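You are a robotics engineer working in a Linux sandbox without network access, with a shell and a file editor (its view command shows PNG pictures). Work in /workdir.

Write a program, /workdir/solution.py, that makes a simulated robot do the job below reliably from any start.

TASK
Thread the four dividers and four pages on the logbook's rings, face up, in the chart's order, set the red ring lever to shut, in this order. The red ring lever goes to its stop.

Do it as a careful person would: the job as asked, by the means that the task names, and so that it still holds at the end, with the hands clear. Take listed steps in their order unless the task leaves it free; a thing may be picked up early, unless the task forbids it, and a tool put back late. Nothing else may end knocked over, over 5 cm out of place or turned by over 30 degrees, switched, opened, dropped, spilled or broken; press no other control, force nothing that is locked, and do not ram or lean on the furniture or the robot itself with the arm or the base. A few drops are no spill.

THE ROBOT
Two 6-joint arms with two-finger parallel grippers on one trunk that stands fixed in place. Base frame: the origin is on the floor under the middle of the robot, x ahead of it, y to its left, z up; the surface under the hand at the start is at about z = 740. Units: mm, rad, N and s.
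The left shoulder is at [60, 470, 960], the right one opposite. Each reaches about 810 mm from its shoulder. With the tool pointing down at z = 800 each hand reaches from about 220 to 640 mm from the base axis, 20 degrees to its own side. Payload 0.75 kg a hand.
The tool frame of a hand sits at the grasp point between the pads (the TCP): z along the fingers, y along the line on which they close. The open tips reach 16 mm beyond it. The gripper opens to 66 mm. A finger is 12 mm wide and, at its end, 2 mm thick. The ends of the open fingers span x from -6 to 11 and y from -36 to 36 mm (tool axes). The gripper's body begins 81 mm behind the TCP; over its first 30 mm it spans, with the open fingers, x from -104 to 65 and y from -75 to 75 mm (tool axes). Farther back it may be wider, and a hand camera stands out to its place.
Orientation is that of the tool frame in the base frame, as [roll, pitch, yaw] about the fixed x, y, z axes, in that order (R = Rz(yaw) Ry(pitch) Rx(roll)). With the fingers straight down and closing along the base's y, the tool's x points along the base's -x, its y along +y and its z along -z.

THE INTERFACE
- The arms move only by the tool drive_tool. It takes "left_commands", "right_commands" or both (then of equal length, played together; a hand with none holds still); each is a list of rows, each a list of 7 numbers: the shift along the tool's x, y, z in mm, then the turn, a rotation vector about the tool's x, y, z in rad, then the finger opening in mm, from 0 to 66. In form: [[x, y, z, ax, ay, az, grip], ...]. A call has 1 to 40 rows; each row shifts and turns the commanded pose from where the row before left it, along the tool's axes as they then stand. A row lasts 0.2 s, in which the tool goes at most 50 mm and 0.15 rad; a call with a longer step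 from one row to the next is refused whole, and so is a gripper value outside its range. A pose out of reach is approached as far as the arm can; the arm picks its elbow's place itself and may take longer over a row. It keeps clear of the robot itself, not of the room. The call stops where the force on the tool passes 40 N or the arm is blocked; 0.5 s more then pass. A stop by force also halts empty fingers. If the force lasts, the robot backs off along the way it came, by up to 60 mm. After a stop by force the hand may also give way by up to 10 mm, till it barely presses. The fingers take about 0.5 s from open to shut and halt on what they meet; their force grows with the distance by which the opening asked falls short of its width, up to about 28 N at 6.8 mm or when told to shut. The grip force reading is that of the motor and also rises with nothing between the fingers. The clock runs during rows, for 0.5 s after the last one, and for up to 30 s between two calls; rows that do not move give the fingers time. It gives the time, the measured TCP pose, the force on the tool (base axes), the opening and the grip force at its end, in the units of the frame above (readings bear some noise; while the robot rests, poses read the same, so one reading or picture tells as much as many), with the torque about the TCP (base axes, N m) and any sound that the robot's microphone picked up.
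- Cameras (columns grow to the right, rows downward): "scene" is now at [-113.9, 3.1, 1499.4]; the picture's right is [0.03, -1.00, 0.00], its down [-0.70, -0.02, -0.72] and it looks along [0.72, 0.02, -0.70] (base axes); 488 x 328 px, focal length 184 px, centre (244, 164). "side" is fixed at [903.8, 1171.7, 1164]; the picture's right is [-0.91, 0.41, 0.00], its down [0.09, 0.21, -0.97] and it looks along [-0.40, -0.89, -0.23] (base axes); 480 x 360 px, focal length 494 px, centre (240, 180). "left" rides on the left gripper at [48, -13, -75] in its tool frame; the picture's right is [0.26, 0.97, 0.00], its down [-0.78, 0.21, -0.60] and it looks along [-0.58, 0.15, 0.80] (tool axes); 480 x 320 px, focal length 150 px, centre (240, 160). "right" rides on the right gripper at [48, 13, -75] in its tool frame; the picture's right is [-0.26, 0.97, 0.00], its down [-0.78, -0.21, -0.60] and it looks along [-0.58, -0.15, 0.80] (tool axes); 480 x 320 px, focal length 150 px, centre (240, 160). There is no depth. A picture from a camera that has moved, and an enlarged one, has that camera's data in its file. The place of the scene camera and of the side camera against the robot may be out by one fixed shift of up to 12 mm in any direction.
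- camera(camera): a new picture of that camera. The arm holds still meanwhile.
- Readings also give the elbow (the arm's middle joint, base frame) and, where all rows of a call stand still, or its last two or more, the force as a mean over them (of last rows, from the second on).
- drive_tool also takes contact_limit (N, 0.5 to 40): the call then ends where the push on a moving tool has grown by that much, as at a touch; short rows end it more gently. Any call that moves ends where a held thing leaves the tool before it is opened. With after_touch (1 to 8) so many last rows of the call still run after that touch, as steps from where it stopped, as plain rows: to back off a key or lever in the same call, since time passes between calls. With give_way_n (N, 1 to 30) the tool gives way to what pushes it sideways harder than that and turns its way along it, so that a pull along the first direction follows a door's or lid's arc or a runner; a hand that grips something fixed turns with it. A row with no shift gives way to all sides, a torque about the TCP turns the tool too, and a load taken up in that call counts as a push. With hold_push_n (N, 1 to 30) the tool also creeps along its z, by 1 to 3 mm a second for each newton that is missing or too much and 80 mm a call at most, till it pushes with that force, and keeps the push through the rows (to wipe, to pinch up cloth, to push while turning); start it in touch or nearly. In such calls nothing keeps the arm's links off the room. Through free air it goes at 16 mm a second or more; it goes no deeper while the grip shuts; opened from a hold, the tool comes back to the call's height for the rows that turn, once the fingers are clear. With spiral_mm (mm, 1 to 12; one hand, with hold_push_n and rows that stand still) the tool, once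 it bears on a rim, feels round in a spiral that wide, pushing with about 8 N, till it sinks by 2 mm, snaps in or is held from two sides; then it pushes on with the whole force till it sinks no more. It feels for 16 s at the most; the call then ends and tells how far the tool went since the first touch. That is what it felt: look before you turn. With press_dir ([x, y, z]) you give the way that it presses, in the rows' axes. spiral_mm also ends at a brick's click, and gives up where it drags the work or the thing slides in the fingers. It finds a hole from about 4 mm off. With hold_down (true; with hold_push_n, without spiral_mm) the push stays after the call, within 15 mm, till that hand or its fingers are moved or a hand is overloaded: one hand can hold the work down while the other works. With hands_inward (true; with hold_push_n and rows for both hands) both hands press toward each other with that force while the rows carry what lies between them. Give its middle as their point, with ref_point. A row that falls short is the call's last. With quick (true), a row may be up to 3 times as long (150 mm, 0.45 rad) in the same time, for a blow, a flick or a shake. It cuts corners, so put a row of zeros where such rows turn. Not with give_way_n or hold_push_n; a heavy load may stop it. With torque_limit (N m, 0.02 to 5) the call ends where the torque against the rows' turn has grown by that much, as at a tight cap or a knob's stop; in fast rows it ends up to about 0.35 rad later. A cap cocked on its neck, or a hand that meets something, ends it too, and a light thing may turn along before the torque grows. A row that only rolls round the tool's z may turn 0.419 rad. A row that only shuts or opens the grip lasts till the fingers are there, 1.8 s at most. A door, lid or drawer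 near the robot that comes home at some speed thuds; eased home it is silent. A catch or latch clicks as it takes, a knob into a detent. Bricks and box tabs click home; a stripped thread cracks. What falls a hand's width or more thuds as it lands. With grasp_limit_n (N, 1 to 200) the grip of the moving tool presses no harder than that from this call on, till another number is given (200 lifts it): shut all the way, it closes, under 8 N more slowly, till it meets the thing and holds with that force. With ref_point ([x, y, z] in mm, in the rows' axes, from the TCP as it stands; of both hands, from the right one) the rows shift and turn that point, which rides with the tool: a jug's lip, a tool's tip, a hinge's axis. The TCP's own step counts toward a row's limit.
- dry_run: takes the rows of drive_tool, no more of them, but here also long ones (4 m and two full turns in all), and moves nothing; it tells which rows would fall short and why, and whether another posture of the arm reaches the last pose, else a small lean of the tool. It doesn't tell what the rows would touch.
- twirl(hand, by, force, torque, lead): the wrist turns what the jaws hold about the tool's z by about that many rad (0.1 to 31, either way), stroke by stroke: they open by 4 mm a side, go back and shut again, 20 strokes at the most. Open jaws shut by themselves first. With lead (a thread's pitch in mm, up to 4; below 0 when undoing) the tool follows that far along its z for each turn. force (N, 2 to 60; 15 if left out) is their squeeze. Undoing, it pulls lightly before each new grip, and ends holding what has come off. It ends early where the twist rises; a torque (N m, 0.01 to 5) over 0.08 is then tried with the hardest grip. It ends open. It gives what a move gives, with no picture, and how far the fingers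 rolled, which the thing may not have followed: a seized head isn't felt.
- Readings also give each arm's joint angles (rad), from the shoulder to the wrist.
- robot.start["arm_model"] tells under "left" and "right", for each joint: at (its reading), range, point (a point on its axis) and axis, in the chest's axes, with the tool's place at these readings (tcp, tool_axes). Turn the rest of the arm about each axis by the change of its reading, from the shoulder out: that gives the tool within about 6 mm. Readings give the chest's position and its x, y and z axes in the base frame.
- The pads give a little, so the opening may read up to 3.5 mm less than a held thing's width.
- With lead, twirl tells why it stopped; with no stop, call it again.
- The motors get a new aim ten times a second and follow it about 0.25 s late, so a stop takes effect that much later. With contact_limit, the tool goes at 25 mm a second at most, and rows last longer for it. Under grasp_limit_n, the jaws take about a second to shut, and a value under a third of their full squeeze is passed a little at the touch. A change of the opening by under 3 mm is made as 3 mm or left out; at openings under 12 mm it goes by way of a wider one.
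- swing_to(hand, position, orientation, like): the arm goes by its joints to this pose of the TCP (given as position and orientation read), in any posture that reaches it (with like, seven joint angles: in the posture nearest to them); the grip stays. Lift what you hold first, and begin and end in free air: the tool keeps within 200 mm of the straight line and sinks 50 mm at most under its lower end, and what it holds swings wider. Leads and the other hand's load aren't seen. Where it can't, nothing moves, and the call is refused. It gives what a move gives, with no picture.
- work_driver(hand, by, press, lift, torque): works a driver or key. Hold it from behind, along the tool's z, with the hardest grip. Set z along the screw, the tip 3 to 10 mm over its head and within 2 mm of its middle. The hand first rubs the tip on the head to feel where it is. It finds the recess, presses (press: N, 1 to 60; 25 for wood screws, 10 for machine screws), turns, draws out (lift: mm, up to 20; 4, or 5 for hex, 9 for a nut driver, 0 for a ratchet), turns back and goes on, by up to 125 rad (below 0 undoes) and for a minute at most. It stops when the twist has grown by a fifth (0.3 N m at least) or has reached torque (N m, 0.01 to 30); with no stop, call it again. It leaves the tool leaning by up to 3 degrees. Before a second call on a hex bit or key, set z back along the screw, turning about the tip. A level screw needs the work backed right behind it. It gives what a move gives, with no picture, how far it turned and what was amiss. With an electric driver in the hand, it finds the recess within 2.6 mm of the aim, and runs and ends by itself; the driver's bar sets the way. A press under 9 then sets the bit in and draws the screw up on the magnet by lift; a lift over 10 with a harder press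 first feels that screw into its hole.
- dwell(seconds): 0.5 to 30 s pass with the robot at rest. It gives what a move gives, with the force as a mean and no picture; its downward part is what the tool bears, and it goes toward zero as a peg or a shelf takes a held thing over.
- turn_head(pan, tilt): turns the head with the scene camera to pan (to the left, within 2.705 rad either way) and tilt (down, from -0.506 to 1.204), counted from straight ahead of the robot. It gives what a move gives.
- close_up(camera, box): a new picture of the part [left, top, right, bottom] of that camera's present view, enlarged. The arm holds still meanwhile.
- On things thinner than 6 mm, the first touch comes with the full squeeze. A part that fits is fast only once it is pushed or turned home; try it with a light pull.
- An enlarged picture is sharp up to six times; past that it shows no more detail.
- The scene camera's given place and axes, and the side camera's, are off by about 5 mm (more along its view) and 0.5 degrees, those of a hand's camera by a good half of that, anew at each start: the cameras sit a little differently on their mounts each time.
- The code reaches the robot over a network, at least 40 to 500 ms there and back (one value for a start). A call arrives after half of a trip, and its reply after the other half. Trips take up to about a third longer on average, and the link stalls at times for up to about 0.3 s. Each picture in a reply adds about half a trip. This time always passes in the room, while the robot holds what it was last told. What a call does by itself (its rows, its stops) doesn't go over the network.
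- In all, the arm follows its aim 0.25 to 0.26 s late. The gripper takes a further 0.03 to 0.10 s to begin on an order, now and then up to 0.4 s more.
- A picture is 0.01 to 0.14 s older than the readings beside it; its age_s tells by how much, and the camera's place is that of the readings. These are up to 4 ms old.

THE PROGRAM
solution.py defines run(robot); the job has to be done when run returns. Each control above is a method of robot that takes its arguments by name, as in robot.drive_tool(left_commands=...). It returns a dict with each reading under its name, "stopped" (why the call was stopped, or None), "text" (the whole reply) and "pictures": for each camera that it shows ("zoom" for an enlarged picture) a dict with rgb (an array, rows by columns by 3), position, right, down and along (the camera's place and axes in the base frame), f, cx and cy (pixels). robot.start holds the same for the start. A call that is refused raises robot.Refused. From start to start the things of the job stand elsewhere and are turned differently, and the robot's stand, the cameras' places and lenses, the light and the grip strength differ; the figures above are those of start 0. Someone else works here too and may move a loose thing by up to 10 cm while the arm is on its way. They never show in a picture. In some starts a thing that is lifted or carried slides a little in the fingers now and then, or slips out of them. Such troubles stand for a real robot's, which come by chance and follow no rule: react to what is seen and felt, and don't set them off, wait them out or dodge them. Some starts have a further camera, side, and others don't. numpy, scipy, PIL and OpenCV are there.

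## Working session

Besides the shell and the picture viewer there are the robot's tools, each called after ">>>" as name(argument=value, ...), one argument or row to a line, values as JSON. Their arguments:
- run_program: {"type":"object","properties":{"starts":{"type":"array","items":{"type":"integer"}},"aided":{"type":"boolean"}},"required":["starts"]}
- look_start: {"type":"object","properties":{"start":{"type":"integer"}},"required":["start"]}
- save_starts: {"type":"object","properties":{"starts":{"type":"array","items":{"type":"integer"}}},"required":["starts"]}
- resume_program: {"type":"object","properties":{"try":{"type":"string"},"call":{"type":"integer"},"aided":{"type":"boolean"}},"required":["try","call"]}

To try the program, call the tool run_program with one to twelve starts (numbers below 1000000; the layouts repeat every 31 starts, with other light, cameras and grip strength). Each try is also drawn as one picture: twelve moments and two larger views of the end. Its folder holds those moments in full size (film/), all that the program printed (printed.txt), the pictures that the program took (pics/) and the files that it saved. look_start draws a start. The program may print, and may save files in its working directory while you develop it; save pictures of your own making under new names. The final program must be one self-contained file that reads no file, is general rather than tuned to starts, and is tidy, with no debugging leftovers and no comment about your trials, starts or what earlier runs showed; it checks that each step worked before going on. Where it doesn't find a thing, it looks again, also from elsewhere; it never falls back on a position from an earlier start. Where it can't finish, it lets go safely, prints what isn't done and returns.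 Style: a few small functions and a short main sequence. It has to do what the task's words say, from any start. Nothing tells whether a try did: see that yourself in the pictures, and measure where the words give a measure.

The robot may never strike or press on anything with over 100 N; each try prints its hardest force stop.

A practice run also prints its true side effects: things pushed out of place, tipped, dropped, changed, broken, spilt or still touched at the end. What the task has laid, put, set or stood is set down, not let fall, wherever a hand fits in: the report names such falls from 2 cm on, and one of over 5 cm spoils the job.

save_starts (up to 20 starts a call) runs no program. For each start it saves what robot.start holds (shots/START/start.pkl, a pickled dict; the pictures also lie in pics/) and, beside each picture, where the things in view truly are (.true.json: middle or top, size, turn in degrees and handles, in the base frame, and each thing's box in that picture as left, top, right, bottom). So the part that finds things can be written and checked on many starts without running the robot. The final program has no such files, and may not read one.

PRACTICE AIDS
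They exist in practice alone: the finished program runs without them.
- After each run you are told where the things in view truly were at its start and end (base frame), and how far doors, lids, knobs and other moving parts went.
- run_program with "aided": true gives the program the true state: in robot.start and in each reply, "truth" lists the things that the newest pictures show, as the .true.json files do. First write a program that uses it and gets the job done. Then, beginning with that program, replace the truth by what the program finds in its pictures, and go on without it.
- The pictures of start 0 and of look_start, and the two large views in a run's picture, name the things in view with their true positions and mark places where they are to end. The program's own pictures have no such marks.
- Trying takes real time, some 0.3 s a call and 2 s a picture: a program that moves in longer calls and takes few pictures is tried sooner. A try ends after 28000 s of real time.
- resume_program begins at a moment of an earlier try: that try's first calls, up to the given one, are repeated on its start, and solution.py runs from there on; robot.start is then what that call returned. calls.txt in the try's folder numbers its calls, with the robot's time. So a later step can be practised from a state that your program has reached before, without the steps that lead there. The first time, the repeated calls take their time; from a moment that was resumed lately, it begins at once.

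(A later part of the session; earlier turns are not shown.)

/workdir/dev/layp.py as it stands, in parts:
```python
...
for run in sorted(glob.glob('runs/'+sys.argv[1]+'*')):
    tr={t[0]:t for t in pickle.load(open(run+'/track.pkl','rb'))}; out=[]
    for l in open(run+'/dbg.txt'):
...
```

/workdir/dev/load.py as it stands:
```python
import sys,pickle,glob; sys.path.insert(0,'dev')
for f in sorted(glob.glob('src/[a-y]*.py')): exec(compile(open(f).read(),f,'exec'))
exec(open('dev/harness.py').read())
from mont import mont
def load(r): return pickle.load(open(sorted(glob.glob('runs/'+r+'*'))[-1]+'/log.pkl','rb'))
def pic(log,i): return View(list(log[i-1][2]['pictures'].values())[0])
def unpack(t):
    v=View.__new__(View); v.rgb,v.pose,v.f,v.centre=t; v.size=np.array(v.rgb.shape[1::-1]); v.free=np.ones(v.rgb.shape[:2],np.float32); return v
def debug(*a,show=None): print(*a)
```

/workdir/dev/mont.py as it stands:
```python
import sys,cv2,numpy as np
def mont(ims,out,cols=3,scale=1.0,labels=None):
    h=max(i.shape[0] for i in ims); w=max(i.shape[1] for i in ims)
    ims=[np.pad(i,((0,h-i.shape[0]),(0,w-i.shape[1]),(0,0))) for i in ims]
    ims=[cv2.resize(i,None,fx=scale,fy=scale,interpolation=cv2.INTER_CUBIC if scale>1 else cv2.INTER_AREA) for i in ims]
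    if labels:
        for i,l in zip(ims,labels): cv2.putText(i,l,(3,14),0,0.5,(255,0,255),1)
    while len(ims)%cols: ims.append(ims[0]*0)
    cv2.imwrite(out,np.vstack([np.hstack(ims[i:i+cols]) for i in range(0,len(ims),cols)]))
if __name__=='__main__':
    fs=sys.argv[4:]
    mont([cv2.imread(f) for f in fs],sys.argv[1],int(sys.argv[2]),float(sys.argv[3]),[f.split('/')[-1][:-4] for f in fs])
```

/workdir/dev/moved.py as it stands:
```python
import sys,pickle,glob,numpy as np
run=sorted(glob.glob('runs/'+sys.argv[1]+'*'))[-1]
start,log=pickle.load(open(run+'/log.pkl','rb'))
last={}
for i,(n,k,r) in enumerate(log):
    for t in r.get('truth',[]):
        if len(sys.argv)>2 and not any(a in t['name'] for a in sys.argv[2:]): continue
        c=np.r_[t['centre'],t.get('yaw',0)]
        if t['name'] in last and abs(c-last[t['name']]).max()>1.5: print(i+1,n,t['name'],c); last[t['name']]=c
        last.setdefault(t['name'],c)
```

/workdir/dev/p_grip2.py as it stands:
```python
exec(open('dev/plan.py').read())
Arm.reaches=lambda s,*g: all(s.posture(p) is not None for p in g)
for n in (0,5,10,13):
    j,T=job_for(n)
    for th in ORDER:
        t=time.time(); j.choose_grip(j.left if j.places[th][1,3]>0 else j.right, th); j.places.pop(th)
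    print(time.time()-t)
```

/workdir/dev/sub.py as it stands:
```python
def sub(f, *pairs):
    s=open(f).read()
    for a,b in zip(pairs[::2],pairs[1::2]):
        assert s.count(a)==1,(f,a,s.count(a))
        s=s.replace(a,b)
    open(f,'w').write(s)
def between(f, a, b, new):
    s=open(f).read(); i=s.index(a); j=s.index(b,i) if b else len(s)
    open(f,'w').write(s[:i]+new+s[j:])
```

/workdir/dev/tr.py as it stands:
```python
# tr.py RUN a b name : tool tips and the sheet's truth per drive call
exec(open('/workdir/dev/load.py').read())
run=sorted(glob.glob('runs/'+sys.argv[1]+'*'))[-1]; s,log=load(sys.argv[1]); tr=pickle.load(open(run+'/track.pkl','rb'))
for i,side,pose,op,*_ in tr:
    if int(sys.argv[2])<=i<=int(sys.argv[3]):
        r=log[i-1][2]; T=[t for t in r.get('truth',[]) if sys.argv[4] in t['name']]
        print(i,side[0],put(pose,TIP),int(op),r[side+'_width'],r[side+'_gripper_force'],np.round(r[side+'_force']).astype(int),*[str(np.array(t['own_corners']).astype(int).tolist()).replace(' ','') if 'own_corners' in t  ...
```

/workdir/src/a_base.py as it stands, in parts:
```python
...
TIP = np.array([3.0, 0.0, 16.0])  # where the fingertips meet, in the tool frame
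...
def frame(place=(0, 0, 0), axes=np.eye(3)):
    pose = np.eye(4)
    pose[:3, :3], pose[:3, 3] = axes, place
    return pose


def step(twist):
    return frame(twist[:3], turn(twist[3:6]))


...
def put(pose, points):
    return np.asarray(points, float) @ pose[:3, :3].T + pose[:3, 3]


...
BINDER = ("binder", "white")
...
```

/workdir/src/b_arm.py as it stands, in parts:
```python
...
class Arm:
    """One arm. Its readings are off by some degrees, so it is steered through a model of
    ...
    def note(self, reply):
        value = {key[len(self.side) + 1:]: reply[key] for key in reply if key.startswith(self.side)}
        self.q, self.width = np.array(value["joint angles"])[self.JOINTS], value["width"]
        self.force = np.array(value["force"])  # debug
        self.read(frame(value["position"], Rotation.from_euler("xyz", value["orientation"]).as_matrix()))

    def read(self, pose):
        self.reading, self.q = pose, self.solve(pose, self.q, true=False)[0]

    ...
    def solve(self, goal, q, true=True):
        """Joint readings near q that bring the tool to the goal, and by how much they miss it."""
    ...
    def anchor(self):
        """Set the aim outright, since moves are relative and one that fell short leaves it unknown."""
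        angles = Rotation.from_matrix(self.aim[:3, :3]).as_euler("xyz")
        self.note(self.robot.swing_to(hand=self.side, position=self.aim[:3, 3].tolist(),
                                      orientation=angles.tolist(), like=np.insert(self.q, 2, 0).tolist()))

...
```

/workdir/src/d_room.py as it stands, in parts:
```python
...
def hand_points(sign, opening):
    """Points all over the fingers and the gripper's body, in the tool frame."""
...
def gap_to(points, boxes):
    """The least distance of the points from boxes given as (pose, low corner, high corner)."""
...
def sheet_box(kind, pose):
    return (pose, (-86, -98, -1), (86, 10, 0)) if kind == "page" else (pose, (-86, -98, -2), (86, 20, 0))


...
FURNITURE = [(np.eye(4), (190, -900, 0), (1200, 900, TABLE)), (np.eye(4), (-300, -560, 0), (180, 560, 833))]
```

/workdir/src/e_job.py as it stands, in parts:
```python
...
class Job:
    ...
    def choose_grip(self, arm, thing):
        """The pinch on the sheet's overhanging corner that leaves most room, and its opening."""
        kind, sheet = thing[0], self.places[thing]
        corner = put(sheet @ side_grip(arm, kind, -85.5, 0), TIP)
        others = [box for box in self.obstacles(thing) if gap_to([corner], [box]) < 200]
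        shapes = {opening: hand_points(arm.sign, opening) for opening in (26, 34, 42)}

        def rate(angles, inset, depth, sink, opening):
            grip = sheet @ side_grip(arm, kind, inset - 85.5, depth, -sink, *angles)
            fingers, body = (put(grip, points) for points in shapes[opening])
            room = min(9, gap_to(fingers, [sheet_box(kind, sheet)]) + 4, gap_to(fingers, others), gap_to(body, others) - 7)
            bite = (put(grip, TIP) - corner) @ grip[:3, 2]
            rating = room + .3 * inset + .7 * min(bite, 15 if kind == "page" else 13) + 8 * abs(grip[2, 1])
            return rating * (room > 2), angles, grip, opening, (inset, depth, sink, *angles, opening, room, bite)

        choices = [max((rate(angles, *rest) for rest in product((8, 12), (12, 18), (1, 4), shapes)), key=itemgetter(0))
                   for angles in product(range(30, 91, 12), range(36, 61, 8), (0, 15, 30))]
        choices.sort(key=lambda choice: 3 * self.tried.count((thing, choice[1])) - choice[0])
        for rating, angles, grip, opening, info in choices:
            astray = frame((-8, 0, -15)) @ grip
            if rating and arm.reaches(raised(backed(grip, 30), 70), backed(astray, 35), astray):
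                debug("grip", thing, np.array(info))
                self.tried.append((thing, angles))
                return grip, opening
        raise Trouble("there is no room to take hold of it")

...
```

>>> run_program(
  starts=[17,15,27,10],
  aided=true,
)

```text
start 17: the program ran to its end; ended at 189 s after 124 calls; force stops 0; side effects: none; picture: runs/030_start17/film.png
truly, at the start (base frame, mm): blue divider middle [510.0, 231.0, 786.0], turned -83.0 degrees; shut down page middle [330.0, -304.0, 762.0], its own corners [[244.0, -254.0, 761.0], [244.0, -362.0, 762.0], [415.0, -362.0, 762.0], [415.0, -254.0, 762.0]], 100% lying open; green divider middle [507.0, -453.0, 786.0], turned -92.0 degrees; cameras page middle [330.0, 386.0, 762.0], its own corners [[245.0, 436.0, 761.0], [245.0, 328.0, 761.0], [416.0, 328.0, 762.0], [416.0, 436.0, 762.0]], 100% lying open; yellow divider middle [512.0, 400.0, 786.0], turned -89.0 degrees; batteries page middle [330.0, -438.0, 762.0], its own corners [[244.0, -388.0, 761.0], [244.0, -496.0, 761.0], [415.0, -496.0, 762.0], [415.0, -388.0, 762.0]], 100% lying open; red divider middle [506.0, -287.0, 786.0], turned -86.0 degrees; start up page middle [330.0, 252.0, 762.0], its own corners [[245.0, 302.0, 761.0], [245.0, 194.0, 761.0], [416.0, 194.0, 762.0], [416.0, 302.0, 762.0]], 100% lying open; logbook binder middle [440.0, -111.0, 756.0], turned -88.0 degrees; red ring lever middle [351.0, -51.0, 751.0], turned to 45.0 degrees (shut 0.0, open 45.0); logbook ring bow middle [437.0, -35.0, 774.0], turned to 45.0 degrees (shut 0.0, open 45.0); logbook front cover middle [432.0, 94.0, 741.0], turned to -0.0 degrees (shut 90.0, open 0.0); logbook spine middle [436.0, -9.0, 741.0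], turned to -0.0 degrees (shut 90.0, open 0.0)
truly, at the end (base frame, mm): blue divider middle [510.0, 231.0, 786.0], turned -83.0 degrees; shut down page middle [340.0, -293.0, 762.0], its own corners [[260.0, -235.0, 762.0], [249.0, -342.0, 762.0], [419.0, -360.0, 762.0], [430.0, -252.0, 762.0]], 100% lying open; green divider middle [507.0, -453.0, 786.0], turned -92.0 degrees; cameras page middle [279.0, -30.0, 748.0], its own corners [[192.0, 16.0, 740.0], [197.0, -92.0, 740.0], [366.0, -84.0, 762.0], [363.0, 22.0, 743.0]], 100% lying open; yellow divider middle [512.0, 400.0, 786.0], turned -89.0 degrees; batteries page middle [421.0, 39.0, 744.0], its own corners [[495.0, 105.0, 746.0], [517.0, -1.0, 744.0], [350.0, -35.0, 755.0], [327.0, 70.0, 743.0]], 100% lying open; red divider middle [506.0, -287.0, 786.0], turned -86.0 degrees; start up page middle [413.0, 37.0, 745.0], its own corners [[495.0, 92.0, 747.0], [502.0, -16.0, 745.0], [332.0, -26.0, 754.0], [325.0, 81.0, 744.0]], 100% lying open; logbook binder middle [440.0, -111.0, 756.0], turned -88.0 degrees; red ring lever middle [351.0, -51.0, 751.0], turned to 45.0 degrees (shut 0.0, open 45.0); box file middle [755.0, -550.0, 920.0], turned -90.0 degrees
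truly, parts that move: red ring lever turns from 0 (shut) to 45 (open) degrees: 45 at the start, 45 to 45 on the way, 45 at the end; logbook ring bow turns from 0 (shut) to 45 (open) degrees: 45 at the start, 45 to 45 on the way, 45 at the end; logbook front cover turns from 90 (shut) to 0 (open) degrees: -0 at the start, -0 to -0 on the way, -0 at the end; logbook spine turns from 90 (shut) to 0 (open) degrees: -0 at the start, -0 to -0 on the way, -0 at the end
blue the fingers missed it

start 15: the program ran to its end; ended at 221 s after 136 calls; force stops 0; side effects: none; picture: runs/030_start15/film.png
truly, at the start (base frame, mm): blue divider middle [506.0, 236.0, 786.0], turned -88.0 degrees; shut down page middle [330.0, -304.0, 762.0], its own corners [[244.0, -254.0, 761.0], [244.0, -362.0, 762.0], [415.0, -362.0, 762.0], [415.0, -254.0, 762.0]], 100% lying open; green divider middle [519.0, -444.0, 786.0], turned -89.0 degrees; cameras page middle [330.0, 386.0, 762.0], its own corners [[245.0, 436.0, 761.0], [245.0, 328.0, 761.0], [416.0, 328.0, 762.0], [416.0, 436.0, 762.0]], 100% lying open; yellow divider middle [491.0, 409.0, 786.0], turned -81.0 degrees; batteries page middle [330.0, -438.0, 762.0], its own corners [[244.0, -388.0, 761.0], [244.0, -496.0, 761.0], [415.0, -496.0, 762.0], [415.0, -388.0, 762.0]], 100% lying open; red divider middle [518.0, -300.0, 786.0], turned -90.0 degrees; start up page middle [330.0, 252.0, 762.0], its own corners [[245.0, 302.0, 761.0], [245.0, 194.0, 761.0], [416.0, 194.0, 762.0], [416.0, 302.0, 762.0]], 100% lying open; logbook binder middle [455.0, -124.0, 756.0], turned -93.0 degrees; red ring lever middle [371.0, -56.0, 751.0], turned to 45.0 degrees (shut 0.0, open 45.0); logbook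 ring bow middle [458.0, -47.0, 774.0], turned to 45.0 degrees (shut 0.0, open 45.0); logbook front cover middle [464.0, 81.0, 741.0], turned to -0.0 degrees (shut 90.0, open 0.0); logbook spine middle [459.0, -21.0, 741.0], turned to -0.0 degrees (shut 90.0, open 0.0)
truly, at the end (base frame, mm): blue divider middle [506.0, 236.0, 786.0], turned -88.0 degrees; shut down page middle [390.0, 54.0, 743.0], its own corners [[421.0, 148.0, 745.0], [492.0, 68.0, 743.0], [365.0, -46.0, 743.0], [293.0, 35.0, 740.0]], 100% lying open; green divider middle [519.0, -444.0, 786.0], turned -89.0 degrees; cameras page middle [385.0, 25.0, 743.0], its own corners [[463.0, 86.0, 748.0], [478.0, -21.0, 744.0], [308.0, -44.0, 741.0], [294.0, 63.0, 740.0]], 100% lying open; yellow divider middle [491.0, 409.0, 786.0], turned -81.0 degrees; batteries page middle [377.0, 27.0, 744.0], its own corners [[461.0, 79.0, 747.0], [464.0, -29.0, 744.0], [293.0, -34.0, 742.0], [290.0, 74.0, 741.0]], 100% lying open; red divider middle [518.0, -300.0, 786.0], turned -90.0 degrees; start up page middle [294.0, -46.0, 748.0], its own corners [[201.0, -14.0, 740.0], [222.0, -120.0, 741.0], [386.0, -87.0, 752.0], [367.0, 19.0, 744.0]], 100% lying open; logbook binder middle [455.0, -124.0, 756.0], turned -93.0 degrees; red ring lever middle [371.0, -56.0, 751.0], turned to 45.0 degrees (shut 0.0, open 45.0)
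truly, parts that move: red ring lever turns from 0 (shut) to 45 (open) degrees: 45 at the start, 45 to 45 on the way, 45 at the end; logbook ring bow turns from 0 (shut) to 45 (open) degrees: 45 at the start, 45 to 45 on the way, 45 at the end; logbook front cover turns from 90 (shut) to 0 (open) degrees: -0 at the start, -0 to -0 on the way, -0 at the end; logbook spine turns from 90 (shut) to 0 (open) degrees: -0 at the start, -0 to -0 on the way, -0 at the end

start 27: the program ran to its end; ended at 208 s after 127 calls; force stops 0; side effects: none; picture: runs/030_start27/film.png
truly, at the start (base frame, mm): blue divider middle [499.0, 244.0, 786.0], turned -91.0 degrees; shut down page middle [330.0, -304.0, 762.0], its own corners [[244.0, -254.0, 761.0], [244.0, -362.0, 762.0], [415.0, -362.0, 762.0], [415.0, -254.0, 762.0]], 100% lying open; green divider middle [511.0, -465.0, 786.0], turned -95.0 degrees; cameras page middle [330.0, 386.0, 762.0], its own corners [[245.0, 436.0, 761.0], [245.0, 328.0, 761.0], [416.0, 328.0, 762.0], [416.0, 436.0, 762.0]], 100% lying open; yellow divider middle [493.0, 402.0, 786.0], turned -93.0 degrees; batteries page middle [330.0, -438.0, 762.0], its own corners [[244.0, -388.0, 761.0], [244.0, -496.0, 761.0], [415.0, -496.0, 762.0], [415.0, -388.0, 762.0]], 100% lying open; red divider middle [505.0, -303.0, 786.0], turned -88.0 degrees; start up page middle [330.0, 252.0, 762.0], its own corners [[245.0, 302.0, 761.0], [245.0, 194.0, 761.0], [416.0, 194.0, 762.0], [416.0, 302.0, 762.0]], 100% lying open; logbook binder middle [436.0, -127.0, 756.0], turned -95.0 degrees; red ring lever middle [356.0, -55.0, 751.0], turned to 45.0 degrees (shut 0.0, open 45.0); logbook front cover middle [456.0,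 77.0, 741.0], turned to -0.0 degrees (shut 90.0, open 0.0); logbook ring bow middle [444.0, -50.0, 774.0], turned to 45.0 degrees (shut 0.0, open 45.0); logbook spine middle [446.0, -25.0, 741.0], turned to -0.0 degrees (shut 90.0, open 0.0)
truly, at the end (base frame, mm): blue divider middle [499.0, 244.0, 786.0], turned -91.0 degrees; shut down page middle [338.0, -293.0, 762.0], its own corners [[259.0, -235.0, 762.0], [248.0, -342.0, 762.0], [418.0, -360.0, 762.0], [429.0, -252.0, 762.0]], 100% lying open; green divider middle [511.0, -465.0, 786.0], turned -95.0 degrees; cameras page middle [285.0, -18.0, 745.0], its own corners [[210.0, 45.0, 740.0], [192.0, -61.0, 740.0], [358.0, -88.0, 763.0], [378.0, 16.0, 743.0]], 100% lying open; yellow divider middle [493.0, 402.0, 786.0], turned -93.0 degrees; batteries page middle [380.0, 90.0, 746.0], its own corners [[377.0, 185.0, 765.0], [472.0, 138.0, 746.0], [391.0, -12.0, 747.0], [296.0, 38.0, 745.0]], 100% lying open; red divider middle [505.0, -303.0, 786.0], turned -88.0 degrees; start up page middle [435.0, 32.0, 745.0], its own corners [[511.0, 95.0, 746.0], [529.0, -11.0, 743.0], [361.0, -39.0, 755.0], [343.0, 67.0, 744.0]], 100% lying open; logbook binder middle [436.0, -127.0, 756.0], turned -95.0 degrees; red ring lever middle [356.0, -55.0, 751.0], turned to 45.0 degrees (shut 0.0, open 45.0); box file middle [755.0, -550.0, 920.0], turned -90.0 degrees
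truly, parts that move: red ring lever turns from 0 (shut) to 45 (open) degrees: 45 at the start, 45 to 45 on the way, 45 at the end; logbook front cover turns from 90 (shut) to 0 (open) degrees: -0 at the start, -0 to -0 on the way, -0 at the end; logbook ring bow turns from 0 (shut) to 45 (open) degrees: 45 at the start, 45 to 45 on the way, 45 at the end; logbook spine turns from 90 (shut) to 0 (open) degrees: -0 at the start, -0 to -0 on the way, -0 at the end
blue the fingers missed it

start 10: the program ran to its end; ended at 177 s after 125 calls; force stops 0; side effects: none; picture: runs/030_start10/film.png
truly, at the start (base frame, mm): blue divider middle [548.0, 171.0, 786.0], turned -85.0 degrees; shut down page middle [380.0, -354.0, 762.0], its own corners [[295.0, -304.0, 761.0], [294.0, -412.0, 762.0], [465.0, -412.0, 762.0], [465.0, -304.0, 762.0]], 100% lying open; green divider middle [545.0, -516.0, 786.0], turned -88.0 degrees; cameras page middle [380.0, 336.0, 762.0], its own corners [[295.0, 386.0, 761.0], [295.0, 278.0, 761.0], [465.0, 278.0, 762.0], [465.0, 386.0, 762.0]], 100% lying open; yellow divider middle [560.0, 341.0, 786.0], turned -96.0 degrees; batteries page middle [380.0, -488.0, 762.0], its own corners [[295.0, -438.0, 761.0], [295.0, -546.0, 761.0], [465.0, -546.0, 762.0], [465.0, -438.0, 762.0]], 100% lying open; red divider middle [568.0, -350.0, 786.0], turned -90.0 degrees; start up page middle [380.0, 202.0, 762.0], its own corners [[295.0, 252.0, 761.0], [295.0, 144.0, 761.0], [465.0, 144.0, 762.0], [465.0, 252.0, 762.0]], 100% lying open; logbook binder middle [418.0, -182.0, 756.0], turned -91.0 degrees; red ring lever middle [333.0, -116.0, 751.0], turned to 45.0 degrees (shut 0.0, open 45.0); logbook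 front cover middle [423.0, 23.0, 741.0], turned to -0.0 degrees (shut 90.0, open 0.0); logbook ring bow middle [420.0, -105.0, 774.0], turned to 45.0 degrees (shut 0.0, open 45.0); logbook spine middle [421.0, -79.0, 741.0], turned to -0.0 degrees (shut 90.0, open 0.0)
truly, at the end (base frame, mm): blue divider middle [548.0, 171.0, 786.0], turned -85.0 degrees; shut down page middle [279.0, -12.0, 740.0], its own corners [[189.0, 25.0, 723.0], [204.0, -82.0, 727.0], [371.0, -57.0, 743.0], [356.0, 50.0, 744.0]], 100% lying open; green divider middle [545.0, -516.0, 786.0], turned -88.0 degrees; cameras page middle [380.0, 336.0, 762.0], its own corners [[295.0, 386.0, 761.0], [295.0, 278.0, 761.0], [465.0, 278.0, 762.0], [465.0, 386.0, 762.0]], 100% lying open; yellow divider middle [560.0, 341.0, 786.0], turned -96.0 degrees; batteries page middle [437.0, -24.0, 744.0], its own corners [[525.0, 23.0, 745.0], [521.0, -85.0, 744.0], [350.0, -79.0, 746.0], [354.0, 29.0, 744.0]], 100% lying open; red divider middle [568.0, -350.0, 786.0], turned -90.0 degrees; start up page middle [439.0, -15.0, 744.0], its own corners [[529.0, 25.0, 747.0], [518.0, -82.0, 744.0], [348.0, -64.0, 747.0], [359.0, 43.0, 745.0]], 100% lying open; logbook binder middle [418.0, -182.0, 756.0], turned -91.0 degrees; red ring lever middle [333.0, -116.0, 751.0], turned to 45.0 degrees (shut 0.0, open 45.0)
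truly, parts that move: red ring lever turns from 0 (shut) to 45 (open) degrees: 45 at the start, 45 to 45 on the way, 45 at the end; logbook front cover turns from 90 (shut) to 0 (open) degrees: -0 at the start, -0 to -0 on the way, -0 at the end; logbook ring bow turns from 0 (shut) to 45 (open) degrees: 45 at the start, 45 to 45 on the way, 45 at the end; logbook spine turns from 90 (shut) to 0 (open) degrees: -0 at the start, -0 to -0 on the way, -0 at the end
green the left arm was stopped: out of reach
```

```bash
cd /workdir && for s in 17 15 27 10; do echo == $s; grep -E " (grip|bite) " runs/030_start$s/dbg.txt | cut -c1-110 | paste - - ; grep snap runs/030_start$s/dbg.txt | head -2 | cut -c1-150; done;  python3 - <<'E'
exec(open('/workdir/dev/load.py').read())
np.set_printoptions(precision=2)
ims=[];lab=[]
for s in (17,15,27,10):
    st,log=load(f'030_start{s}')
    for l in [l for l in open(f'runs/030_start{s}/dbg.txt') if ' snap ' in l][:2]:
        i=int(l.split()[0]); ims.append((255*(log[i-1][2]['pictures']['zoom']['rgb'][60:260,150:450,::-1]/255.)**.6).astype(np.uint8)); lab.append(f'{s} {i}')
mont(ims,'/tmp/a.png',4,1.3,lab)
for i,(n,k,r) in enumerate(log):
    if 'out of reach' in r['text']: print(i+1,n,len(k.get('left_commands',[])),r.get('left_position'),r.get('left_joint angles'),[l[:700] for l in r['text'].split('\n') if 'reach' in l or 'short' in l])
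E
python3 dev/tr.py 030_start27 20 36 xx;python3 dev/tr.py 030_start15 20 36 xx
```

```text
== 17
19 grip ('page', 'blue') [12.  18.   1.  78.  52.  15.  26.   3.9 13.2]	42 grip ('page', 'green') [12.  18.   1.  90.  36.  30.  34.   5.4 15.2]
61 bite [-81.9  -7.9  -4.1]	71 grip ('page', 'yellow') [12.  18.   1.  90.  36.  30.  34.   5.4 15.2]
92 bite [-78.2 -84.3  -2.7]	101 grip ('page', 'red') [12.  18.   1.  78.  44.  15.  34.   4.9 15.2]
117 bite [-83.9  -3.8  -3.6]	
29 snap ('page', 'blue') [[252, -242, 760], [246, -350, 753], [415, -362, 762], [423, -254, 763]] 26.1
33 snap ('page', 'blue') [[260, -235, 762], [249, -342, 762], [419, -360, 762], [430, -252, 762]] 0.0
== 15
19 grip ('page', 'blue') [12.  18.   1.  78.  52.   0.  26.   4.4 13.2]	39 bite [-74.9 -87.9  -5.4]
48 grip ('page', 'green') [12.  18.   1.  90.  36.  30.  34.   5.4 15.2]	68 bite [-79.4  -4.2  -3.5]
81 grip ('page', 'yellow') [12.  18.   1.  90.  36.  30.  34.   5.4 15.2]	101 bite [-79.  -81.2  -3.2]
110 grip ('page', 'red') [12.  18.   1.  78.  44.  15.  34.   5.7 15.2]	129 bite [-82.   -2.3  -3. ]
31 snap ('page', 'blue') [[245, -251, 761], [243, -359, 761], [414, -362, 762], [416, -255, 762]] 26.0
35 snap ('page', 'blue') [[251, -244, 762], [249, -344, 783], [418, -358, 768], [422, -250, 762]] 1.5
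== 27
19 grip ('page', 'blue') [12.  18.   1.  78.  52.  15.  26.   3.9 13.2]	44 grip ('page', 'green') [12.  18.   1.  90.  36.  30.  34.   5.4 15.2]
63 bite [-81.3  -6.   -3.7]	74 grip ('page', 'yellow') [12.  18.   1.  90.  36.  30.  34.   5.4 15.2]
94 bite [-77.2 -84.5  -2.7]	103 grip ('page', 'red') [12.  18.   1.  78.  44.  15.  34.   4.8 15.2]
120 bite [-82.4  -3.4  -4. ]	
31 snap ('page', 'blue') [[250, -243, 760], [245, -351, 752], [413, -362, 762], [421, -255, 763]] 25.9
35 snap ('page', 'blue') [[259, -235, 762], [248, -342, 762], [418, -360, 762], [429, -252, 762]] 0.0
== 10
20 grip ('page', 'blue') [12.  18.   1.  54.  44.  30.  34.   7.1 16.2]	40 bite [-76.8 -79.2  -3.4]
49 grip ('page', 'green') [12.  12.   1.  54.  36.   0.  26.   8.4 14.1]	63 grip ('page', 'yellow') [12.  12.   1.  42.  36.   0.  26.   8.3 14.3]
85 bite [-83.4 -87.   -5.6]	96 grip ('page', 'red') [12.  18.   1.  54.  44.  15.  34.   6.2 16.2]
118 bite [-79.3  -4.5  -6.1]	
32 snap ('page', 'blue') [[295, -304, 761], [294, -412, 762], [465, -412, 762], [465, -304, 762]] 34.0
36 snap ('page', 'blue') [[300, -303, 768], [309, -409, 784], [472, -409, 762], [471, -301, 762]] 1.4
55 drive_tool 4 [286.0, 411.9, 777.0] [-0.476, 0.504, 0.0, 2.817, 1.892, 0.96, -1.733] ["left hand out of reach, approached as far as the arm can: row 1 (row 1: the arm would meet the robot's body; short by 4.0 mm and 0.017 rad)"]
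56 drive_tool 13 [286.0, 411.9, 777.0] [-0.476, 0.504, 0.0, 2.817, 1.892, 0.96, -1.733] ["left hand out of reach, approached as far as the arm can: row 1 (row 1: the arm would meet the robot's body; short by 14.0 mm and 0.0 rad)"]
20 r [ 256.5 -360.4  859.1] 66 66.0 0.1 [0 0 3]
22 r [ 259.2 -360.   799.1] 26 25.9 0.0 [ 1 -1  3]
24 r [ 255.7 -360.2  778.2] 26 25.9 0.0 [ 1 -2  0]
25 r [ 254.  -360.9  777.6] 26 25.9 0.1 [ 2  0 -3]
26 r [ 252.2 -361.1  777. ] 26 25.9 0.0 [ 2 -2 -3]
27 r [ 255.5 -351.9  767.5] 26 25.9 0.0 [ 1 -1 -2]
28 r [ 253.4 -351.6  766.4] 26 25.9 0.1 [ 0  0 -1]
29 r [ 255.3 -352.7  767.4] 26 25.9 0.0 [ 1 -1 -1]
30 r [ 257.6 -343.8  760.7] 26 25.9 0.2 [-1  0  0]
32 r [ 260.  -344.8  761.2] 8 7.9 0.0 [1 1 0]
33 r [ 262.1 -338.   774. ] 8 7.9 0.1 [ 1  0 -1]
34 r [ 262.2 -338.1  774. ] 0 0.0 26.1 [ 2  0 -2]
36 l [ 327.6  470.7 1065.5] 66 66.0 0.0 [-3  0 -4]
20 r [ 262.7 -358.7  859.7] 66 66.0 0.1 [ 0 -1  3]
22 r [ 266.8 -356.7  798. ] 26 26.0 0.1 [1 0 2]
24 r [ 262.4 -358.   778.8] 26 26.0 0.0 [ 0  0 -1]
25 r [ 262.3 -358.8  777.8] 26 26.0 0.0 [ 2 -1 -2]
26 r [ 261.1 -360.   777.2] 26 26.0 0.1 [ 1 -1 -3]
27 r [ 262.5 -349.4  765.7] 26 26.0 0.0 [ 0 -1 -3]
28 r [ 263.6 -350.5  767.3] 26 26.0 0.0 [0 0 0]
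29 r [ 263.9 -349.7  766.5] 26 26.0 0.1 [-1  1  0]
30 r [ 264.7 -341.4  761.1] 26 26.0 0.0 [ 1  0 -1]
32 r [ 264.9 -341.4  761.1] 8 8.0 0.1 [ 0 -1 -2]
33 r [ 268.9 -335.   774.4] 8 8.0 0.2 [0 0 0]
34 r [ 269.4 -335.4  775. ] 0 1.5 17.3 [-1  0  1]
36 r [ 302.3 -313.8  992.3] 0 1.5 18.1 [ 2  0 -4]
```

View /tmp/a.png

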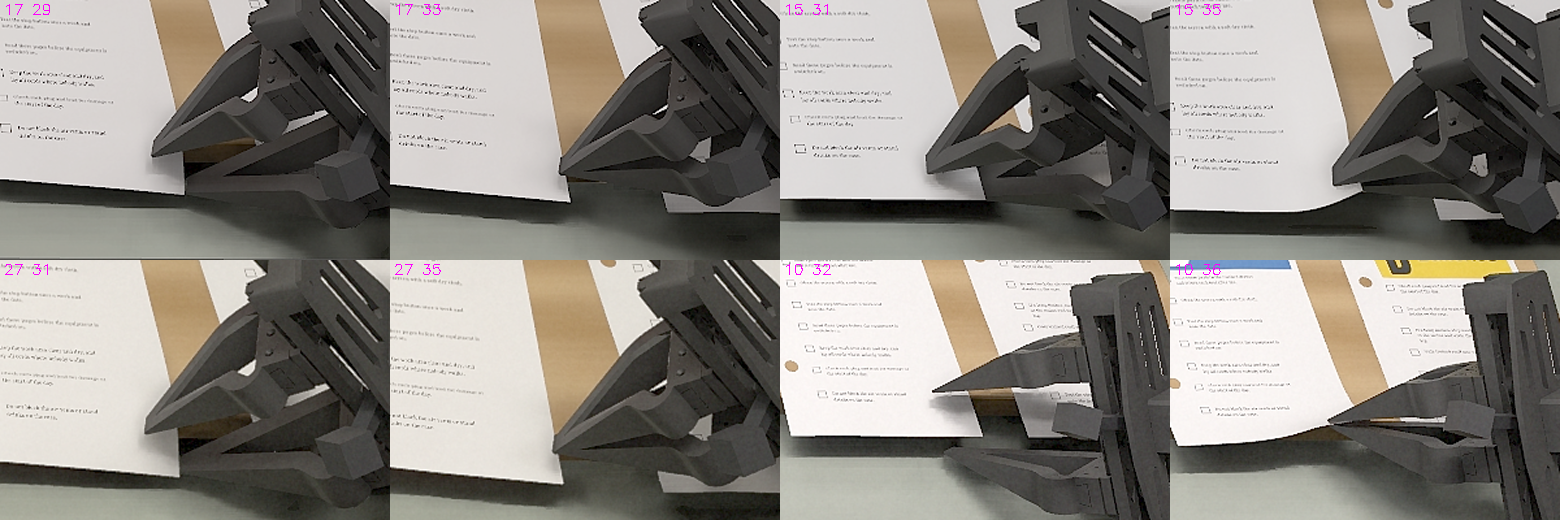

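```bash
cd /workdir && python3 dev/tr.py 030_start10 49 60 xx; grep -E "^5[0-9] " runs/030_start10/dbg.txt; cat > dev/aims.py <<'E'
# aims.py RUN a b side: commanded poses (integrated from rows) and their gap to the deck
exec(open('/workdir/dev/load.py').read())
st,log=load(sys.argv[1]); side=sys.argv[4]
class R: start=st
arm=Arm(R,side); aim=arm.aim; q=arm.q
for i,(n,k,r) in enumerate(log):
    if n=='swing_to' and k['hand']==side: aim=frame(k['position'],Rotation.from_euler('xyz',k['orientation']).as_matrix())
    rows=k.get(side+'_commands',[]); a=aim
    for j,row in enumerate(rows):
        a=a@step(row); q=arm.solve(a,q,False)[0]
        if int(sys.argv[2])<=i+1<=int(sys.argv[3]) and (j in (0,) or j>=len(rows)-2):
            b=put(a,hand_points(arm.sign,26)[1])
            print(i+1,n,j+1,a[:3,3],np.round(q,3).tolist(),round(gap_to(b,FURNITURE[1:]),1))
    if n!='dry_run': aim=a
    else: q=arm.solve(aim,q,False)[0]
E
python3 dev/aims.py 030_start10 49 56 left
```

```text
50 l [307.3 386.1 849.4] 66 66.0 0.1 [2 0 3]
52 l [308.1 387.9 786.2] 26 25.8 0.1 [2 0 1]
54 l [306.2 386.9 769.4] 26 25.8 0.0 [ 0 -1  1]
55 l [306.6 387.  769.6] 26 25.8 0.1 [0 1 1]
56 l [306.6 387.  769.6] 26 25.8 0.0 [1 0 2]
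57 l [ 328.5  467.7 1020.6] 66 66.0 0.1 [-1  0 -2]
59 r [ 330.3 -470.3 1064.2] 66 66.0 0.0 [-4  0 -4]
60 r [ 331.4 -470.5 1030.8] 66 66.0 0.1 [1 0 2]
51 fix left [-2.4 -9.9 13.3  0.2  2.5  4.1] 1.6 440 480
53 fix left [-3.4 -6.2 -0.4  0.5 -0.1  0.4] 1.9 268 313
53 target 0.96 [ 0.6 -0.6 -0. ]
49 dry_run 1 [ 333.  470. 1046.] [-0.0, -0.282, 1.915, 0.0, 1.509, -0.001] 303.1
49 dry_run 21 [290.7 403.  775.7] [-0.44, 0.529, 2.784, 1.866, 0.983, -1.775] 10.3
49 dry_run 22 [307.2 379.9 755.1] [-0.264, 0.641, 2.73, 2.063, 1.037, -1.82] 8.6
50 drive_tool 1 [ 329.2  455.7 1022.7] [-0.029, -0.261, 1.978, 0.111, 1.466, -0.084] 282.5
50 drive_tool 13 [307.6 392.2 870.6] [-0.366, -0.01, 2.739, 1.436, 0.952, -1.078] 60.1
50 drive_tool 14 [301.1 399.7 857.7] [-0.394, 0.011, 2.802, 1.546, 0.909, -1.161] 40.7
52 drive_tool 1 [297.6 403.6 838.3] [-0.42, 0.123, 2.82, 1.641, 0.912, -1.314] 26.5
52 drive_tool 2 [294.4 407.6 818.8] [-0.447, 0.246, 2.829, 1.732, 0.926, -1.467] 20.0
52 drive_tool 3 [291.2 411.7 799.2] [-0.475, 0.375, 2.828, 1.815, 0.949, -1.611] 14.7
54 drive_tool 1 [292.6 412.7 792. ] [-0.471, 0.415, 2.815, 1.838, 0.95, -1.646] 16.2
54 drive_tool 6 [287.6 411.9 776.5] [-0.476, 0.511, 2.812, 1.895, 0.968, -1.743] 6.0
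54 drive_tool 7 [287.2 411.4 778.7] [-0.473, 0.496, 2.817, 1.891, 0.964, -1.74] 7.9
55 drive_tool 1 [284.4 408.7 777.3] [-0.47, 0.512, 2.822, 1.899, 0.974, -1.75] 6.0
55 drive_tool 3 [284.4 408.7 777.3] [-0.47, 0.512, 2.822, 1.899, 0.974, -1.75] 6.0
55 drive_tool 4 [287.4 411.1 779. ] [-0.473, 0.496, 2.817, 1.893, 0.967, -1.744] 7.9
56 drive_tool 1 [281.4 419.2 787.4] [-0.545, 0.446, 2.832, 1.799, 0.95, -1.705] 5.0
56 drive_tool 12 [272.2 434.5 940.5] [-0.703, -0.46, 2.765, 1.085, 1.195, -0.631] 91.9
56 drive_tool 13 [272.2 434.3 955.5] [-0.704, -0.515, 2.736, 1.058, 1.239, -0.555] 106.6
```

```bash
cd /workdir && python3 - <<'E'
exec(open('dev/sub.py').read())
sub('src/e_job.py','''            room = min(9, gap_to(fingers, [sheet_box(kind, sheet)]) + 4, gap_to(fingers, others), gap_to(body, others) - 7)
''','''            room = min(9, 2 * gap_to(fingers, [sheet_box(kind, sheet)]), gap_to(fingers, others),
                       gap_to(np.r_[body, body - 25 * grip[:3, 2]], others) - 7)
''','product((8, 12), (12, 18), (1, 4), shapes)','product((8, 12), (12, 15, 18), (1, 4), shapes)')
E
python3 dev/p_grip2.py | grep -v "divider.*30.  36.   0.  34.   9.  13.8"; python3 - <<'E'
exec(open('/workdir/dev/load.py').read())
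for run in sorted(glob.glob('runs/028*')):
    tr=pickle.load(open(run+'/track.pkl','rb')); out=[]
    for l in open(run+'/dbg.txt'):
        if ' lay ' in l:
            i=int(l.split()[0]); ts=[t for t in tr if t[0]>i]
            k=[t[1] for t in ts].index('left'); t=ts[k-2]
            out.append(f'{i}:'+str(put(inv(t[-1][BINDER])@t[2],TIP-(0,15,0)).round().astype(int).tolist()).replace(' ',''))
    print(run[9:],*out)
E
grep -h " lay " runs/028_start{13,15}/dbg.txt | head -3; python3 dev/moved.py 028_start13 binder;python3 dev/moved.py 028_start15 binder;python3 dev/moved.py 028_start27 binder
```

```text
grip ('divider', 'blue') [12.  12.   4.  42.  36.   0.  26.   9.  16.1]
grip ('page', 'blue') [12.  18.   4.  78.  60.   0.  34.   2.7 13.5]
grip ('page', 'green') [12.  18.   1.  90.  36.  30.  34.   5.4 15.2]
grip ('page', 'yellow') [12.  18.   1.  78.  36.  30.  34.   5.4 16.9]
grip ('page', 'red') [12.  18.   4.  78.  52.  15.  34.   5.6 15.5]
3.8335509300231934
grip ('page', 'blue') [ 8.  18.   1.  66.  44.  30.  34.   6.8 14.9]
grip ('divider', 'green') [12.  12.   4.  30.  36.   0.  26.   9.  15.6]
grip ('page', 'green') [12.  15.   1.  66.  36.   0.  26.   8.1 15.6]
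grip ('page', 'yellow') [12.  15.   1.  66.  36.   0.  26.   8.1 15.6]
grip ('page', 'red') [12.  15.   1.  66.  36.   0.  26.   8.1 15.6]
3.691427230834961
grip ('divider', 'blue') [12.  12.   4.  42.  36.   0.  26.   9.  16.1]
grip ('page', 'blue') [ 8.  18.   1.  66.  44.  30.  34.   7.  14.9]
grip ('page', 'green') [12.  15.   1.  66.  36.   0.  26.   8.1 15.6]
grip ('page', 'yellow') [12.  15.   1.  66.  36.   0.  26.   8.1 15.6]
grip ('page', 'red') [12.  15.   1.  66.  36.   0.  26.   8.1 15.6]
3.6952781677246094
grip ('divider', 'blue') [12.  12.   1.  30.  36.  15.  34.   9.  13.8]
grip ('page', 'blue') [ 8.  18.   1.  66.  44.  30.  34.   6.8 14.9]
grip ('page', 'green') [12.  15.   1.  66.  36.   0.  26.   8.1 15.6]
grip ('page', 'yellow') [12.  15.   1.  66.  36.   0.  26.   8.1 15.6]
grip ('page', 'red') [12.  15.   1.  66.  36.   0.  26.   8.1 15.6]
3.439560651779175
start13 63:[-31,-114,15] 137:[-29,-113,16] 199:[-29,-116,15] 257:[0,-114,20] 311:[0,-115,20] 384:[0,-116,19] 454:[-1,-113,20] 553:[0,-113,20]
start15 64:[-59,-112,13]
start22 63:[-1,-114,31] 125:[0,-114,40] 196:[1,-116,33] 250:[-1,-114,35] 316:[-2,-112,36] 402:[1,-115,39] 476:[-1,-112,19] 548:[0,-113,22]
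start27 63:[-30,-114,13] 131:[-31,-116,12] 278:[-30,-115,14] 328:[-31,-115,15]
start29 61:[0,-113,11] 129:[0,-116,13] 191:[0,-113,18] 253:[1,-114,17] 308:[-1,-114,18] 422:[-2,-115,19] 487:[0,-113,22] 552:[-1,-114,22]
start8 61:[-30,-114,11] 121:[-32,-113,15] 185:[-28,-114,16] 239:[-28,-114,19] 289:[-29,-114,18] 391:[-30,-115,21] 452:[-1,-115,21] 509:[-1,-114,23]
63 lay [-30. -86.  18.]
137 lay [-30. -86.  13.]
199 lay [-30. -86.  13.]
65 drive_tool logbook binder [ 480. -128.  756.  -91.]
197 drive_tool logbook binder [ 480. -126.  756.  -90.]
201 drive_tool logbook binder [ 474. -116.  756.  -93.]
66 drive_tool logbook binder [ 443. -125.  756.  -95.]
61 drive_tool logbook binder [ 437. -125.  756.  -95.]
65 drive_tool logbook binder [ 435. -122.  756.  -96.]
205 drive_tool logbook binder [ 435. -129.  756.  -96.]
280 drive_tool logbook binder [ 433. -130.  756.  -96.]
```

```bash
cd /workdir && for a in "028_start13 60 68" "028_start15 61 69" "028_start27 60 68" "028_start8 58 66"; do echo $a; python3 dev/tr.py $a "blue divider" > /tmp/1; python3 dev/tr.py $a "logbook binder" | sed 's/.*(\[/([/' > /tmp/2; paste /tmp/1 /tmp/2; done; python3 dev/tr.py 028_start13 196 203 "green divider"; grep -hE "^(63|64|199) " runs/028_start{13,15}/dbg.txt | grep -E "pitch|lay|HOLES"
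```

```text
028_start13 60 68
61 r [ 488.4 -173.8  805.7] 0 0.4 27.0 [2 0 0] ([486.0, -137.0, 786.0], -89.0, 36)	([485.0, -134.0, 756.0], -89.0, 0)
64 r [ 488.1 -173.9  805.4] 30 30.4 0.1 [-2 -1  1] ([486.0, -140.0, 776.0], -89.0, 30)	([485.0, -134.0, 756.0], -89.0, 0)
65 r [ 456.1 -215.8  766.4] 30 30.4 0.0 [ 1 -1 -1] ([476.0, -140.0, 744.0], -93.0, 0)	([480.0, -128.0, 756.0], -91.0, 0)
66 r [ 446.6 -231.3  889. ] 30 30.4 0.0 [ 0  1 -4] ([476.0, -140.0, 744.0], -93.0, 0)	([480.0, -128.0, 756.0], -91.0, 0)
67 l [ 333.3  467.6 1024.4] 66 66.0 0.0 [4 1 1] ([476.0, -140.0, 744.0], -93.0, 0)	([480.0, -128.0, 756.0], -91.0, 0)
68 r [ 330.3 -466.6 1022.4] 66 65.5 0.1 [ 0  0 -2] ([476.0, -140.0, 744.0], -93.0, 0)	([480.0, -128.0, 756.0], -91.0, 0)
028_start15 61 69
62 r [ 469.6 -150.5  806.5] 0 0.6 27.2 [1 0 0] ([455.0, -127.0, 785.0], -93.0, 36)	([455.0, -123.0, 756.0], -92.0, 0)
65 r [ 469.5 -150.5  806.3] 30 30.5 0.7 [ 2  1 -2] ([454.0, -130.0, 776.0], -93.0, 30)	([455.0, -123.0, 756.0], -92.0, 0)
66 r [ 400.7 -185.8  765.5] 30 30.5 0.1 [ 0  0 -1] ([438.0, -137.0, 744.0], -98.0, 0)	([443.0, -125.0, 756.0], -95.0, 0)
67 r [ 394.5 -206.6  888.5] 30 30.5 0.1 [-1  0 -4] ([438.0, -137.0, 744.0], -98.0, 0)	([443.0, -125.0, 756.0], -95.0, 0)
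68 l [ 334.2  467.  1025.8] 66 66.0 0.1 [ 5 -1  2] ([438.0, -137.0, 744.0], -98.0, 0)	([443.0, -125.0, 756.0], -95.0, 0)
69 r [ 328.5 -465.5 1022.8] 66 65.5 0.0 [ 1  0 -3] ([438.0, -137.0, 744.0], -98.0, 0)	([443.0, -125.0, 756.0], -95.0, 0)
028_start27 60 68
61 r [ 434.7 -158.3  804.9] 0 0.4 32.6 [0 0 0] ([436.0, -129.0, 786.0], -96.0, 35)	([437.0, -125.0, 756.0], -95.0, 0)
64 r [ 434.8 -158.6  804.9] 30 30.4 0.3 [ 0  0 -1] ([436.0, -132.0, 775.0], -96.0, 29)	([437.0, -125.0, 756.0], -95.0, 0)
65 r [ 405.3 -193.9  765. ] 30 30.4 0.1 [ 1  1 -1] ([430.0, -133.0, 744.0], -99.0, 0)	([435.0, -122.0, 756.0], -96.0, 0)
66 r [ 395.4 -209.   889.5] 30 30.4 0.1 [ 2  1 -3] ([430.0, -133.0, 744.0], -99.0, 0)	([435.0, -122.0, 756.0], -96.0, 0)
67 l [ 334.5  467.8 1027.9] 66 66.0 0.0 [5 0 1] ([430.0, -133.0, 744.0], -99.0, 0)	([435.0, -122.0, 756.0], -96.0, 0)
68 r [ 329.3 -468.1 1022.5] 66 66.0 0.1 [ 1  0 -4] ([430.0, -133.0, 744.0], -99.0, 0)	([435.0, -122.0, 756.0], -96.0, 0)
028_start8 58 66
59 r [ 476.1 -101.7  806.4] 0 0.4 32.7 [1 0 0] ([480.0, -77.0, 787.0], -84.0, 36)	([479.0, -73.0, 756.0], -84.0, 0)
62 r [ 475.3 -101.8  806.7] 30 30.4 0.4 [-2  0  0] ([480.0, -80.0, 776.0], -84.0, 31)	([479.0, -73.0, 756.0], -84.0, 0)
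63 r [ 450.4 -142.7  762.4] 30 30.4 0.1 [ 2  0 -1] ([473.0, -82.0, 744.0], -88.0, 0)	([476.0, -70.0, 756.0], -86.0, 0)
64 r [ 442.2 -159.4  882.8] 30 30.4 0.1 [-1  1 -3] ([473.0, -82.0, 744.0], -88.0, 0)	([476.0, -70.0, 756.0], -86.0, 0)
65 l [ 334.   468.7 1025.4] 66 66.0 0.1 [ 4 -1  1] ([473.0, -82.0, 744.0], -88.0, 0)	([476.0, -70.0, 756.0], -86.0, 0)
66 r [ 333.6 -470.6 1027.6] 66 66.0 0.1 [6 0 2] ([473.0, -82.0, 744.0], -88.0, 0)	([476.0, -70.0, 756.0], -86.0, 0)
197 r [ 478.2 -176.4  807.6] 0 0.4 28.1 [-2  0  1] ([479.0, -131.0, 784.0], -90.0, 34)
200 r [ 478.9 -178.1  806.9] 30 30.4 0.3 [-4  0 -1] ([479.0, -134.0, 775.0], -90.0, 28)
201 r [ 450.7 -209.7  767.4] 30 30.4 0.1 [ 0  0 -2] ([470.0, -128.0, 746.0], -95.0, 0)
202 r [ 440.9 -224.2  887.7] 30 30.4 0.1 [ 1  1 -2] ([470.0, -128.0, 746.0], -95.0, 0)
203 l [ 332.7  467.7 1025.1] 66 66.0 0.1 [5 0 1] ([470.0, -128.0, 746.0], -95.0, 0)
63 HOLES ('divider', 'blue') 0 [  0.7   0.6 -12.    0.7   0.4 -11.4]
63 pitch 54
63 lay [-30. -86.  18.]
199 HOLES ('divider', 'green') 0 [ -0.5  -0.6 -12.6  -0.3  -0.7 -12.5]
199 pitch 48
199 lay [-30. -86.  13.]
64 HOLES ('divider', 'blue') 0 [ -0.4   0.  -11.7   0.2  -0.6 -12.4]
64 pitch 48
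64 lay [-60. -86.  13.]
```

```bash
cd /workdir && cat > dev/fixes.py <<'E'
import sys,glob,re,numpy as np
A=[]
for pat in sys.argv[2:]:
  for f in sorted(glob.glob(f'runs/{pat}*/dbg.txt')):
    for l in open(f):
        if ' fix ' in l:
            n,h,s=map(float,l.split(']')[1].split()[:3]); sh=h/max(s,1); A.append((n,sh,h))
            if n>10*sh-3-float(sys.argv[1]) or n>3.3: print(f[5:-8],l.strip(),round(sh,2))
A=np.array(A); print(len(A),np.percentile(A,[1,5,50,95,99],axis=0).round(2).T)
E
python3 dev/fixes.py 1.5 027 028 | cut -c1-130 | head -50
```

```text
027_start0 84 fix right [ 0.9 -0.3 -0.7 -0.2 -0.1 -0.1] 0.9 153 295 0.52
027_start0 85 fix left [-0.1 -0.2  0.1 -0.2 -0.1  0. ] 0.6 113 231 0.49
027_start0 400 fix left [-3.7 -0.5  3.6  0.2 -0.8  0.5] 3.4 142 182 0.78
027_start0 412 fix left [-1.2 -0.9 -4.1  0.   0.9 -0.6] 4.0 170 235 0.72
027_start10 302 fix right [ 0.1  1.  -1.1  0.1 -0.5 -0.3] 2.2 148 238 0.62
027_start10 451 fix left [-9.8 -2.8  0.6  0.2 -1.5  0. ] 2.9 75 104 0.72
027_start10 462 fix left [-5.1 -3.9 -3.8  0.3 -0.5  0.1] 2.2 69 117 0.59
027_start7 521 fix left [-11.6  -7.3  -1.9   1.   -1.6  -0.1] 3.7 41 53 0.77
028_start13 479 fix left [-16.8  -7.3  -1.9   0.9  -2.4  -0.2] 4.9 78 114 0.68
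028_start13 491 fix left [9.2 2.  0.5 0.  0.8 0.3] 3.0 84 138 0.61
028_start15 90 fix left [-0.6 -2.   0.1  0.1  0.2  0.1] 0.9 133 247 0.54
028_start15 103 fix left [-0.3 -1.6  0.2  0.1  0.1  0.1] 0.7 137 269 0.51
028_start22 502 fix left [-21.8 -10.5  -2.7   1.5  -2.9  -0.7] 6.3 54 97 0.56
028_start22 514 fix left [ 6.2  2.2  0.6 -0.   0.7  0.5] 2.4 90 136 0.66
028_start27 88 fix right [-0.7 -1.3  1.7  0.  -0.1 -0.1] 0.9 94 217 0.43
028_start27 89 fix left [-2.1 -0.7 -0.7  0.2 -0.3 -0.2] 0.7 128 251 0.51
028_start29 458 fix left [ 0.  0.  0.  0. -0. -0.] 0.0 0 0 0.0
028_start29 514 fix left [-12.2  -5.1  -0.5   0.5  -1.9  -0.1] 3.6 40 47 0.85
518 [[2.0000e-01 4.0000e-01 8.0000e-01 2.1000e+00 3.3300e+00]
 [5.1000e-01 6.7000e-01 8.9000e-01 9.7000e-01 9.9000e-01]
 [4.2190e+01 6.1000e+01 1.8850e+02 3.6715e+02 5.3915e+02]]
```

```bash
cd /workdir && grep -E " (fix|target|check|binder) " runs/028_start27/dbg.txt | awk '($1>165 && $1<210) || ($1>298 && $1<356)' | cut -c1-110; python3 dev/mont.py /tmp/m.jpg 3 0.55 runs/028_start22/fit502_fix_0.jpg runs/028_start29/fit514_fix_0.jpg runs/027_start7/fit521_fix_0.jpg runs/027_start10/fit451_fix_0.jpg runs/028_start27/fit341_fix_0.jpg runs/028_start27/fit336*.jpg
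```

```text
167 fix left [-0.1  0.3  0.6 -0.  -0.1 -0. ] 0.5 90 107
168 fix right [-0.9  1.4 -0.3 -0.1 -0.4 -0. ] 1.0 315 337
179 check ('binder', 'white') 0.9 [-0. -0. -0.]
180 fix left [ 0.3  0.2  0.   0.  -0.2 -0.1] 0.5 186 202
182 fix right [ 0.6 -0.5  0.2  0.1 -0.2 -0.1] 0.8 316 364
302 fix left [ 0.6  0.9  0.   0.1 -0.2  0.1] 0.8 173 233
303 fix right [ 0.3  0.3 -0.1 -0.   0.   0.1] 0.4 251 268
313 check ('binder', 'white') 0.88 [-0.  0.  0.]
314 fix left [ 1.7  1.5 -0.8 -0.4  0.3 -0.1] 1.1 265 324
316 fix right [ 0.1 -0.4  0.3 -0.   0.  -0.1] 0.5 248 284
334 check ('binder', 'white') 0.98 [-0. -0. -0.]
335 check ('page', 'green') 0.85 [-1.8 -0.2 -2. ]
336 check ('divider', 'yellow') 0.93 [-0. -0.  0.]
339 fix left [ 1.4 -0.6 -0.1  0.1  0.1 -0.3] 1.2 84 91
341 fix left [ 0.8  0.6 -0.1 -0.1  0.1 -0.1] 0.5 48 55
348 check ('binder', 'white') 0.98 [-0. -0. -0.]
349 check ('divider', 'yellow') 0.62 [-9.3 -0.7 -2.1]
350 check ('divider', 'yellow') 0.93 [ 0. -0. -0.]
353 fix left [-0.1 -0.2 -0.  -0.  -0.  -0.1] 0.3 83 89
355 fix left [ 0.9  0.8 -0.3 -0.2  0.2 -0. ] 0.7 49 55
```

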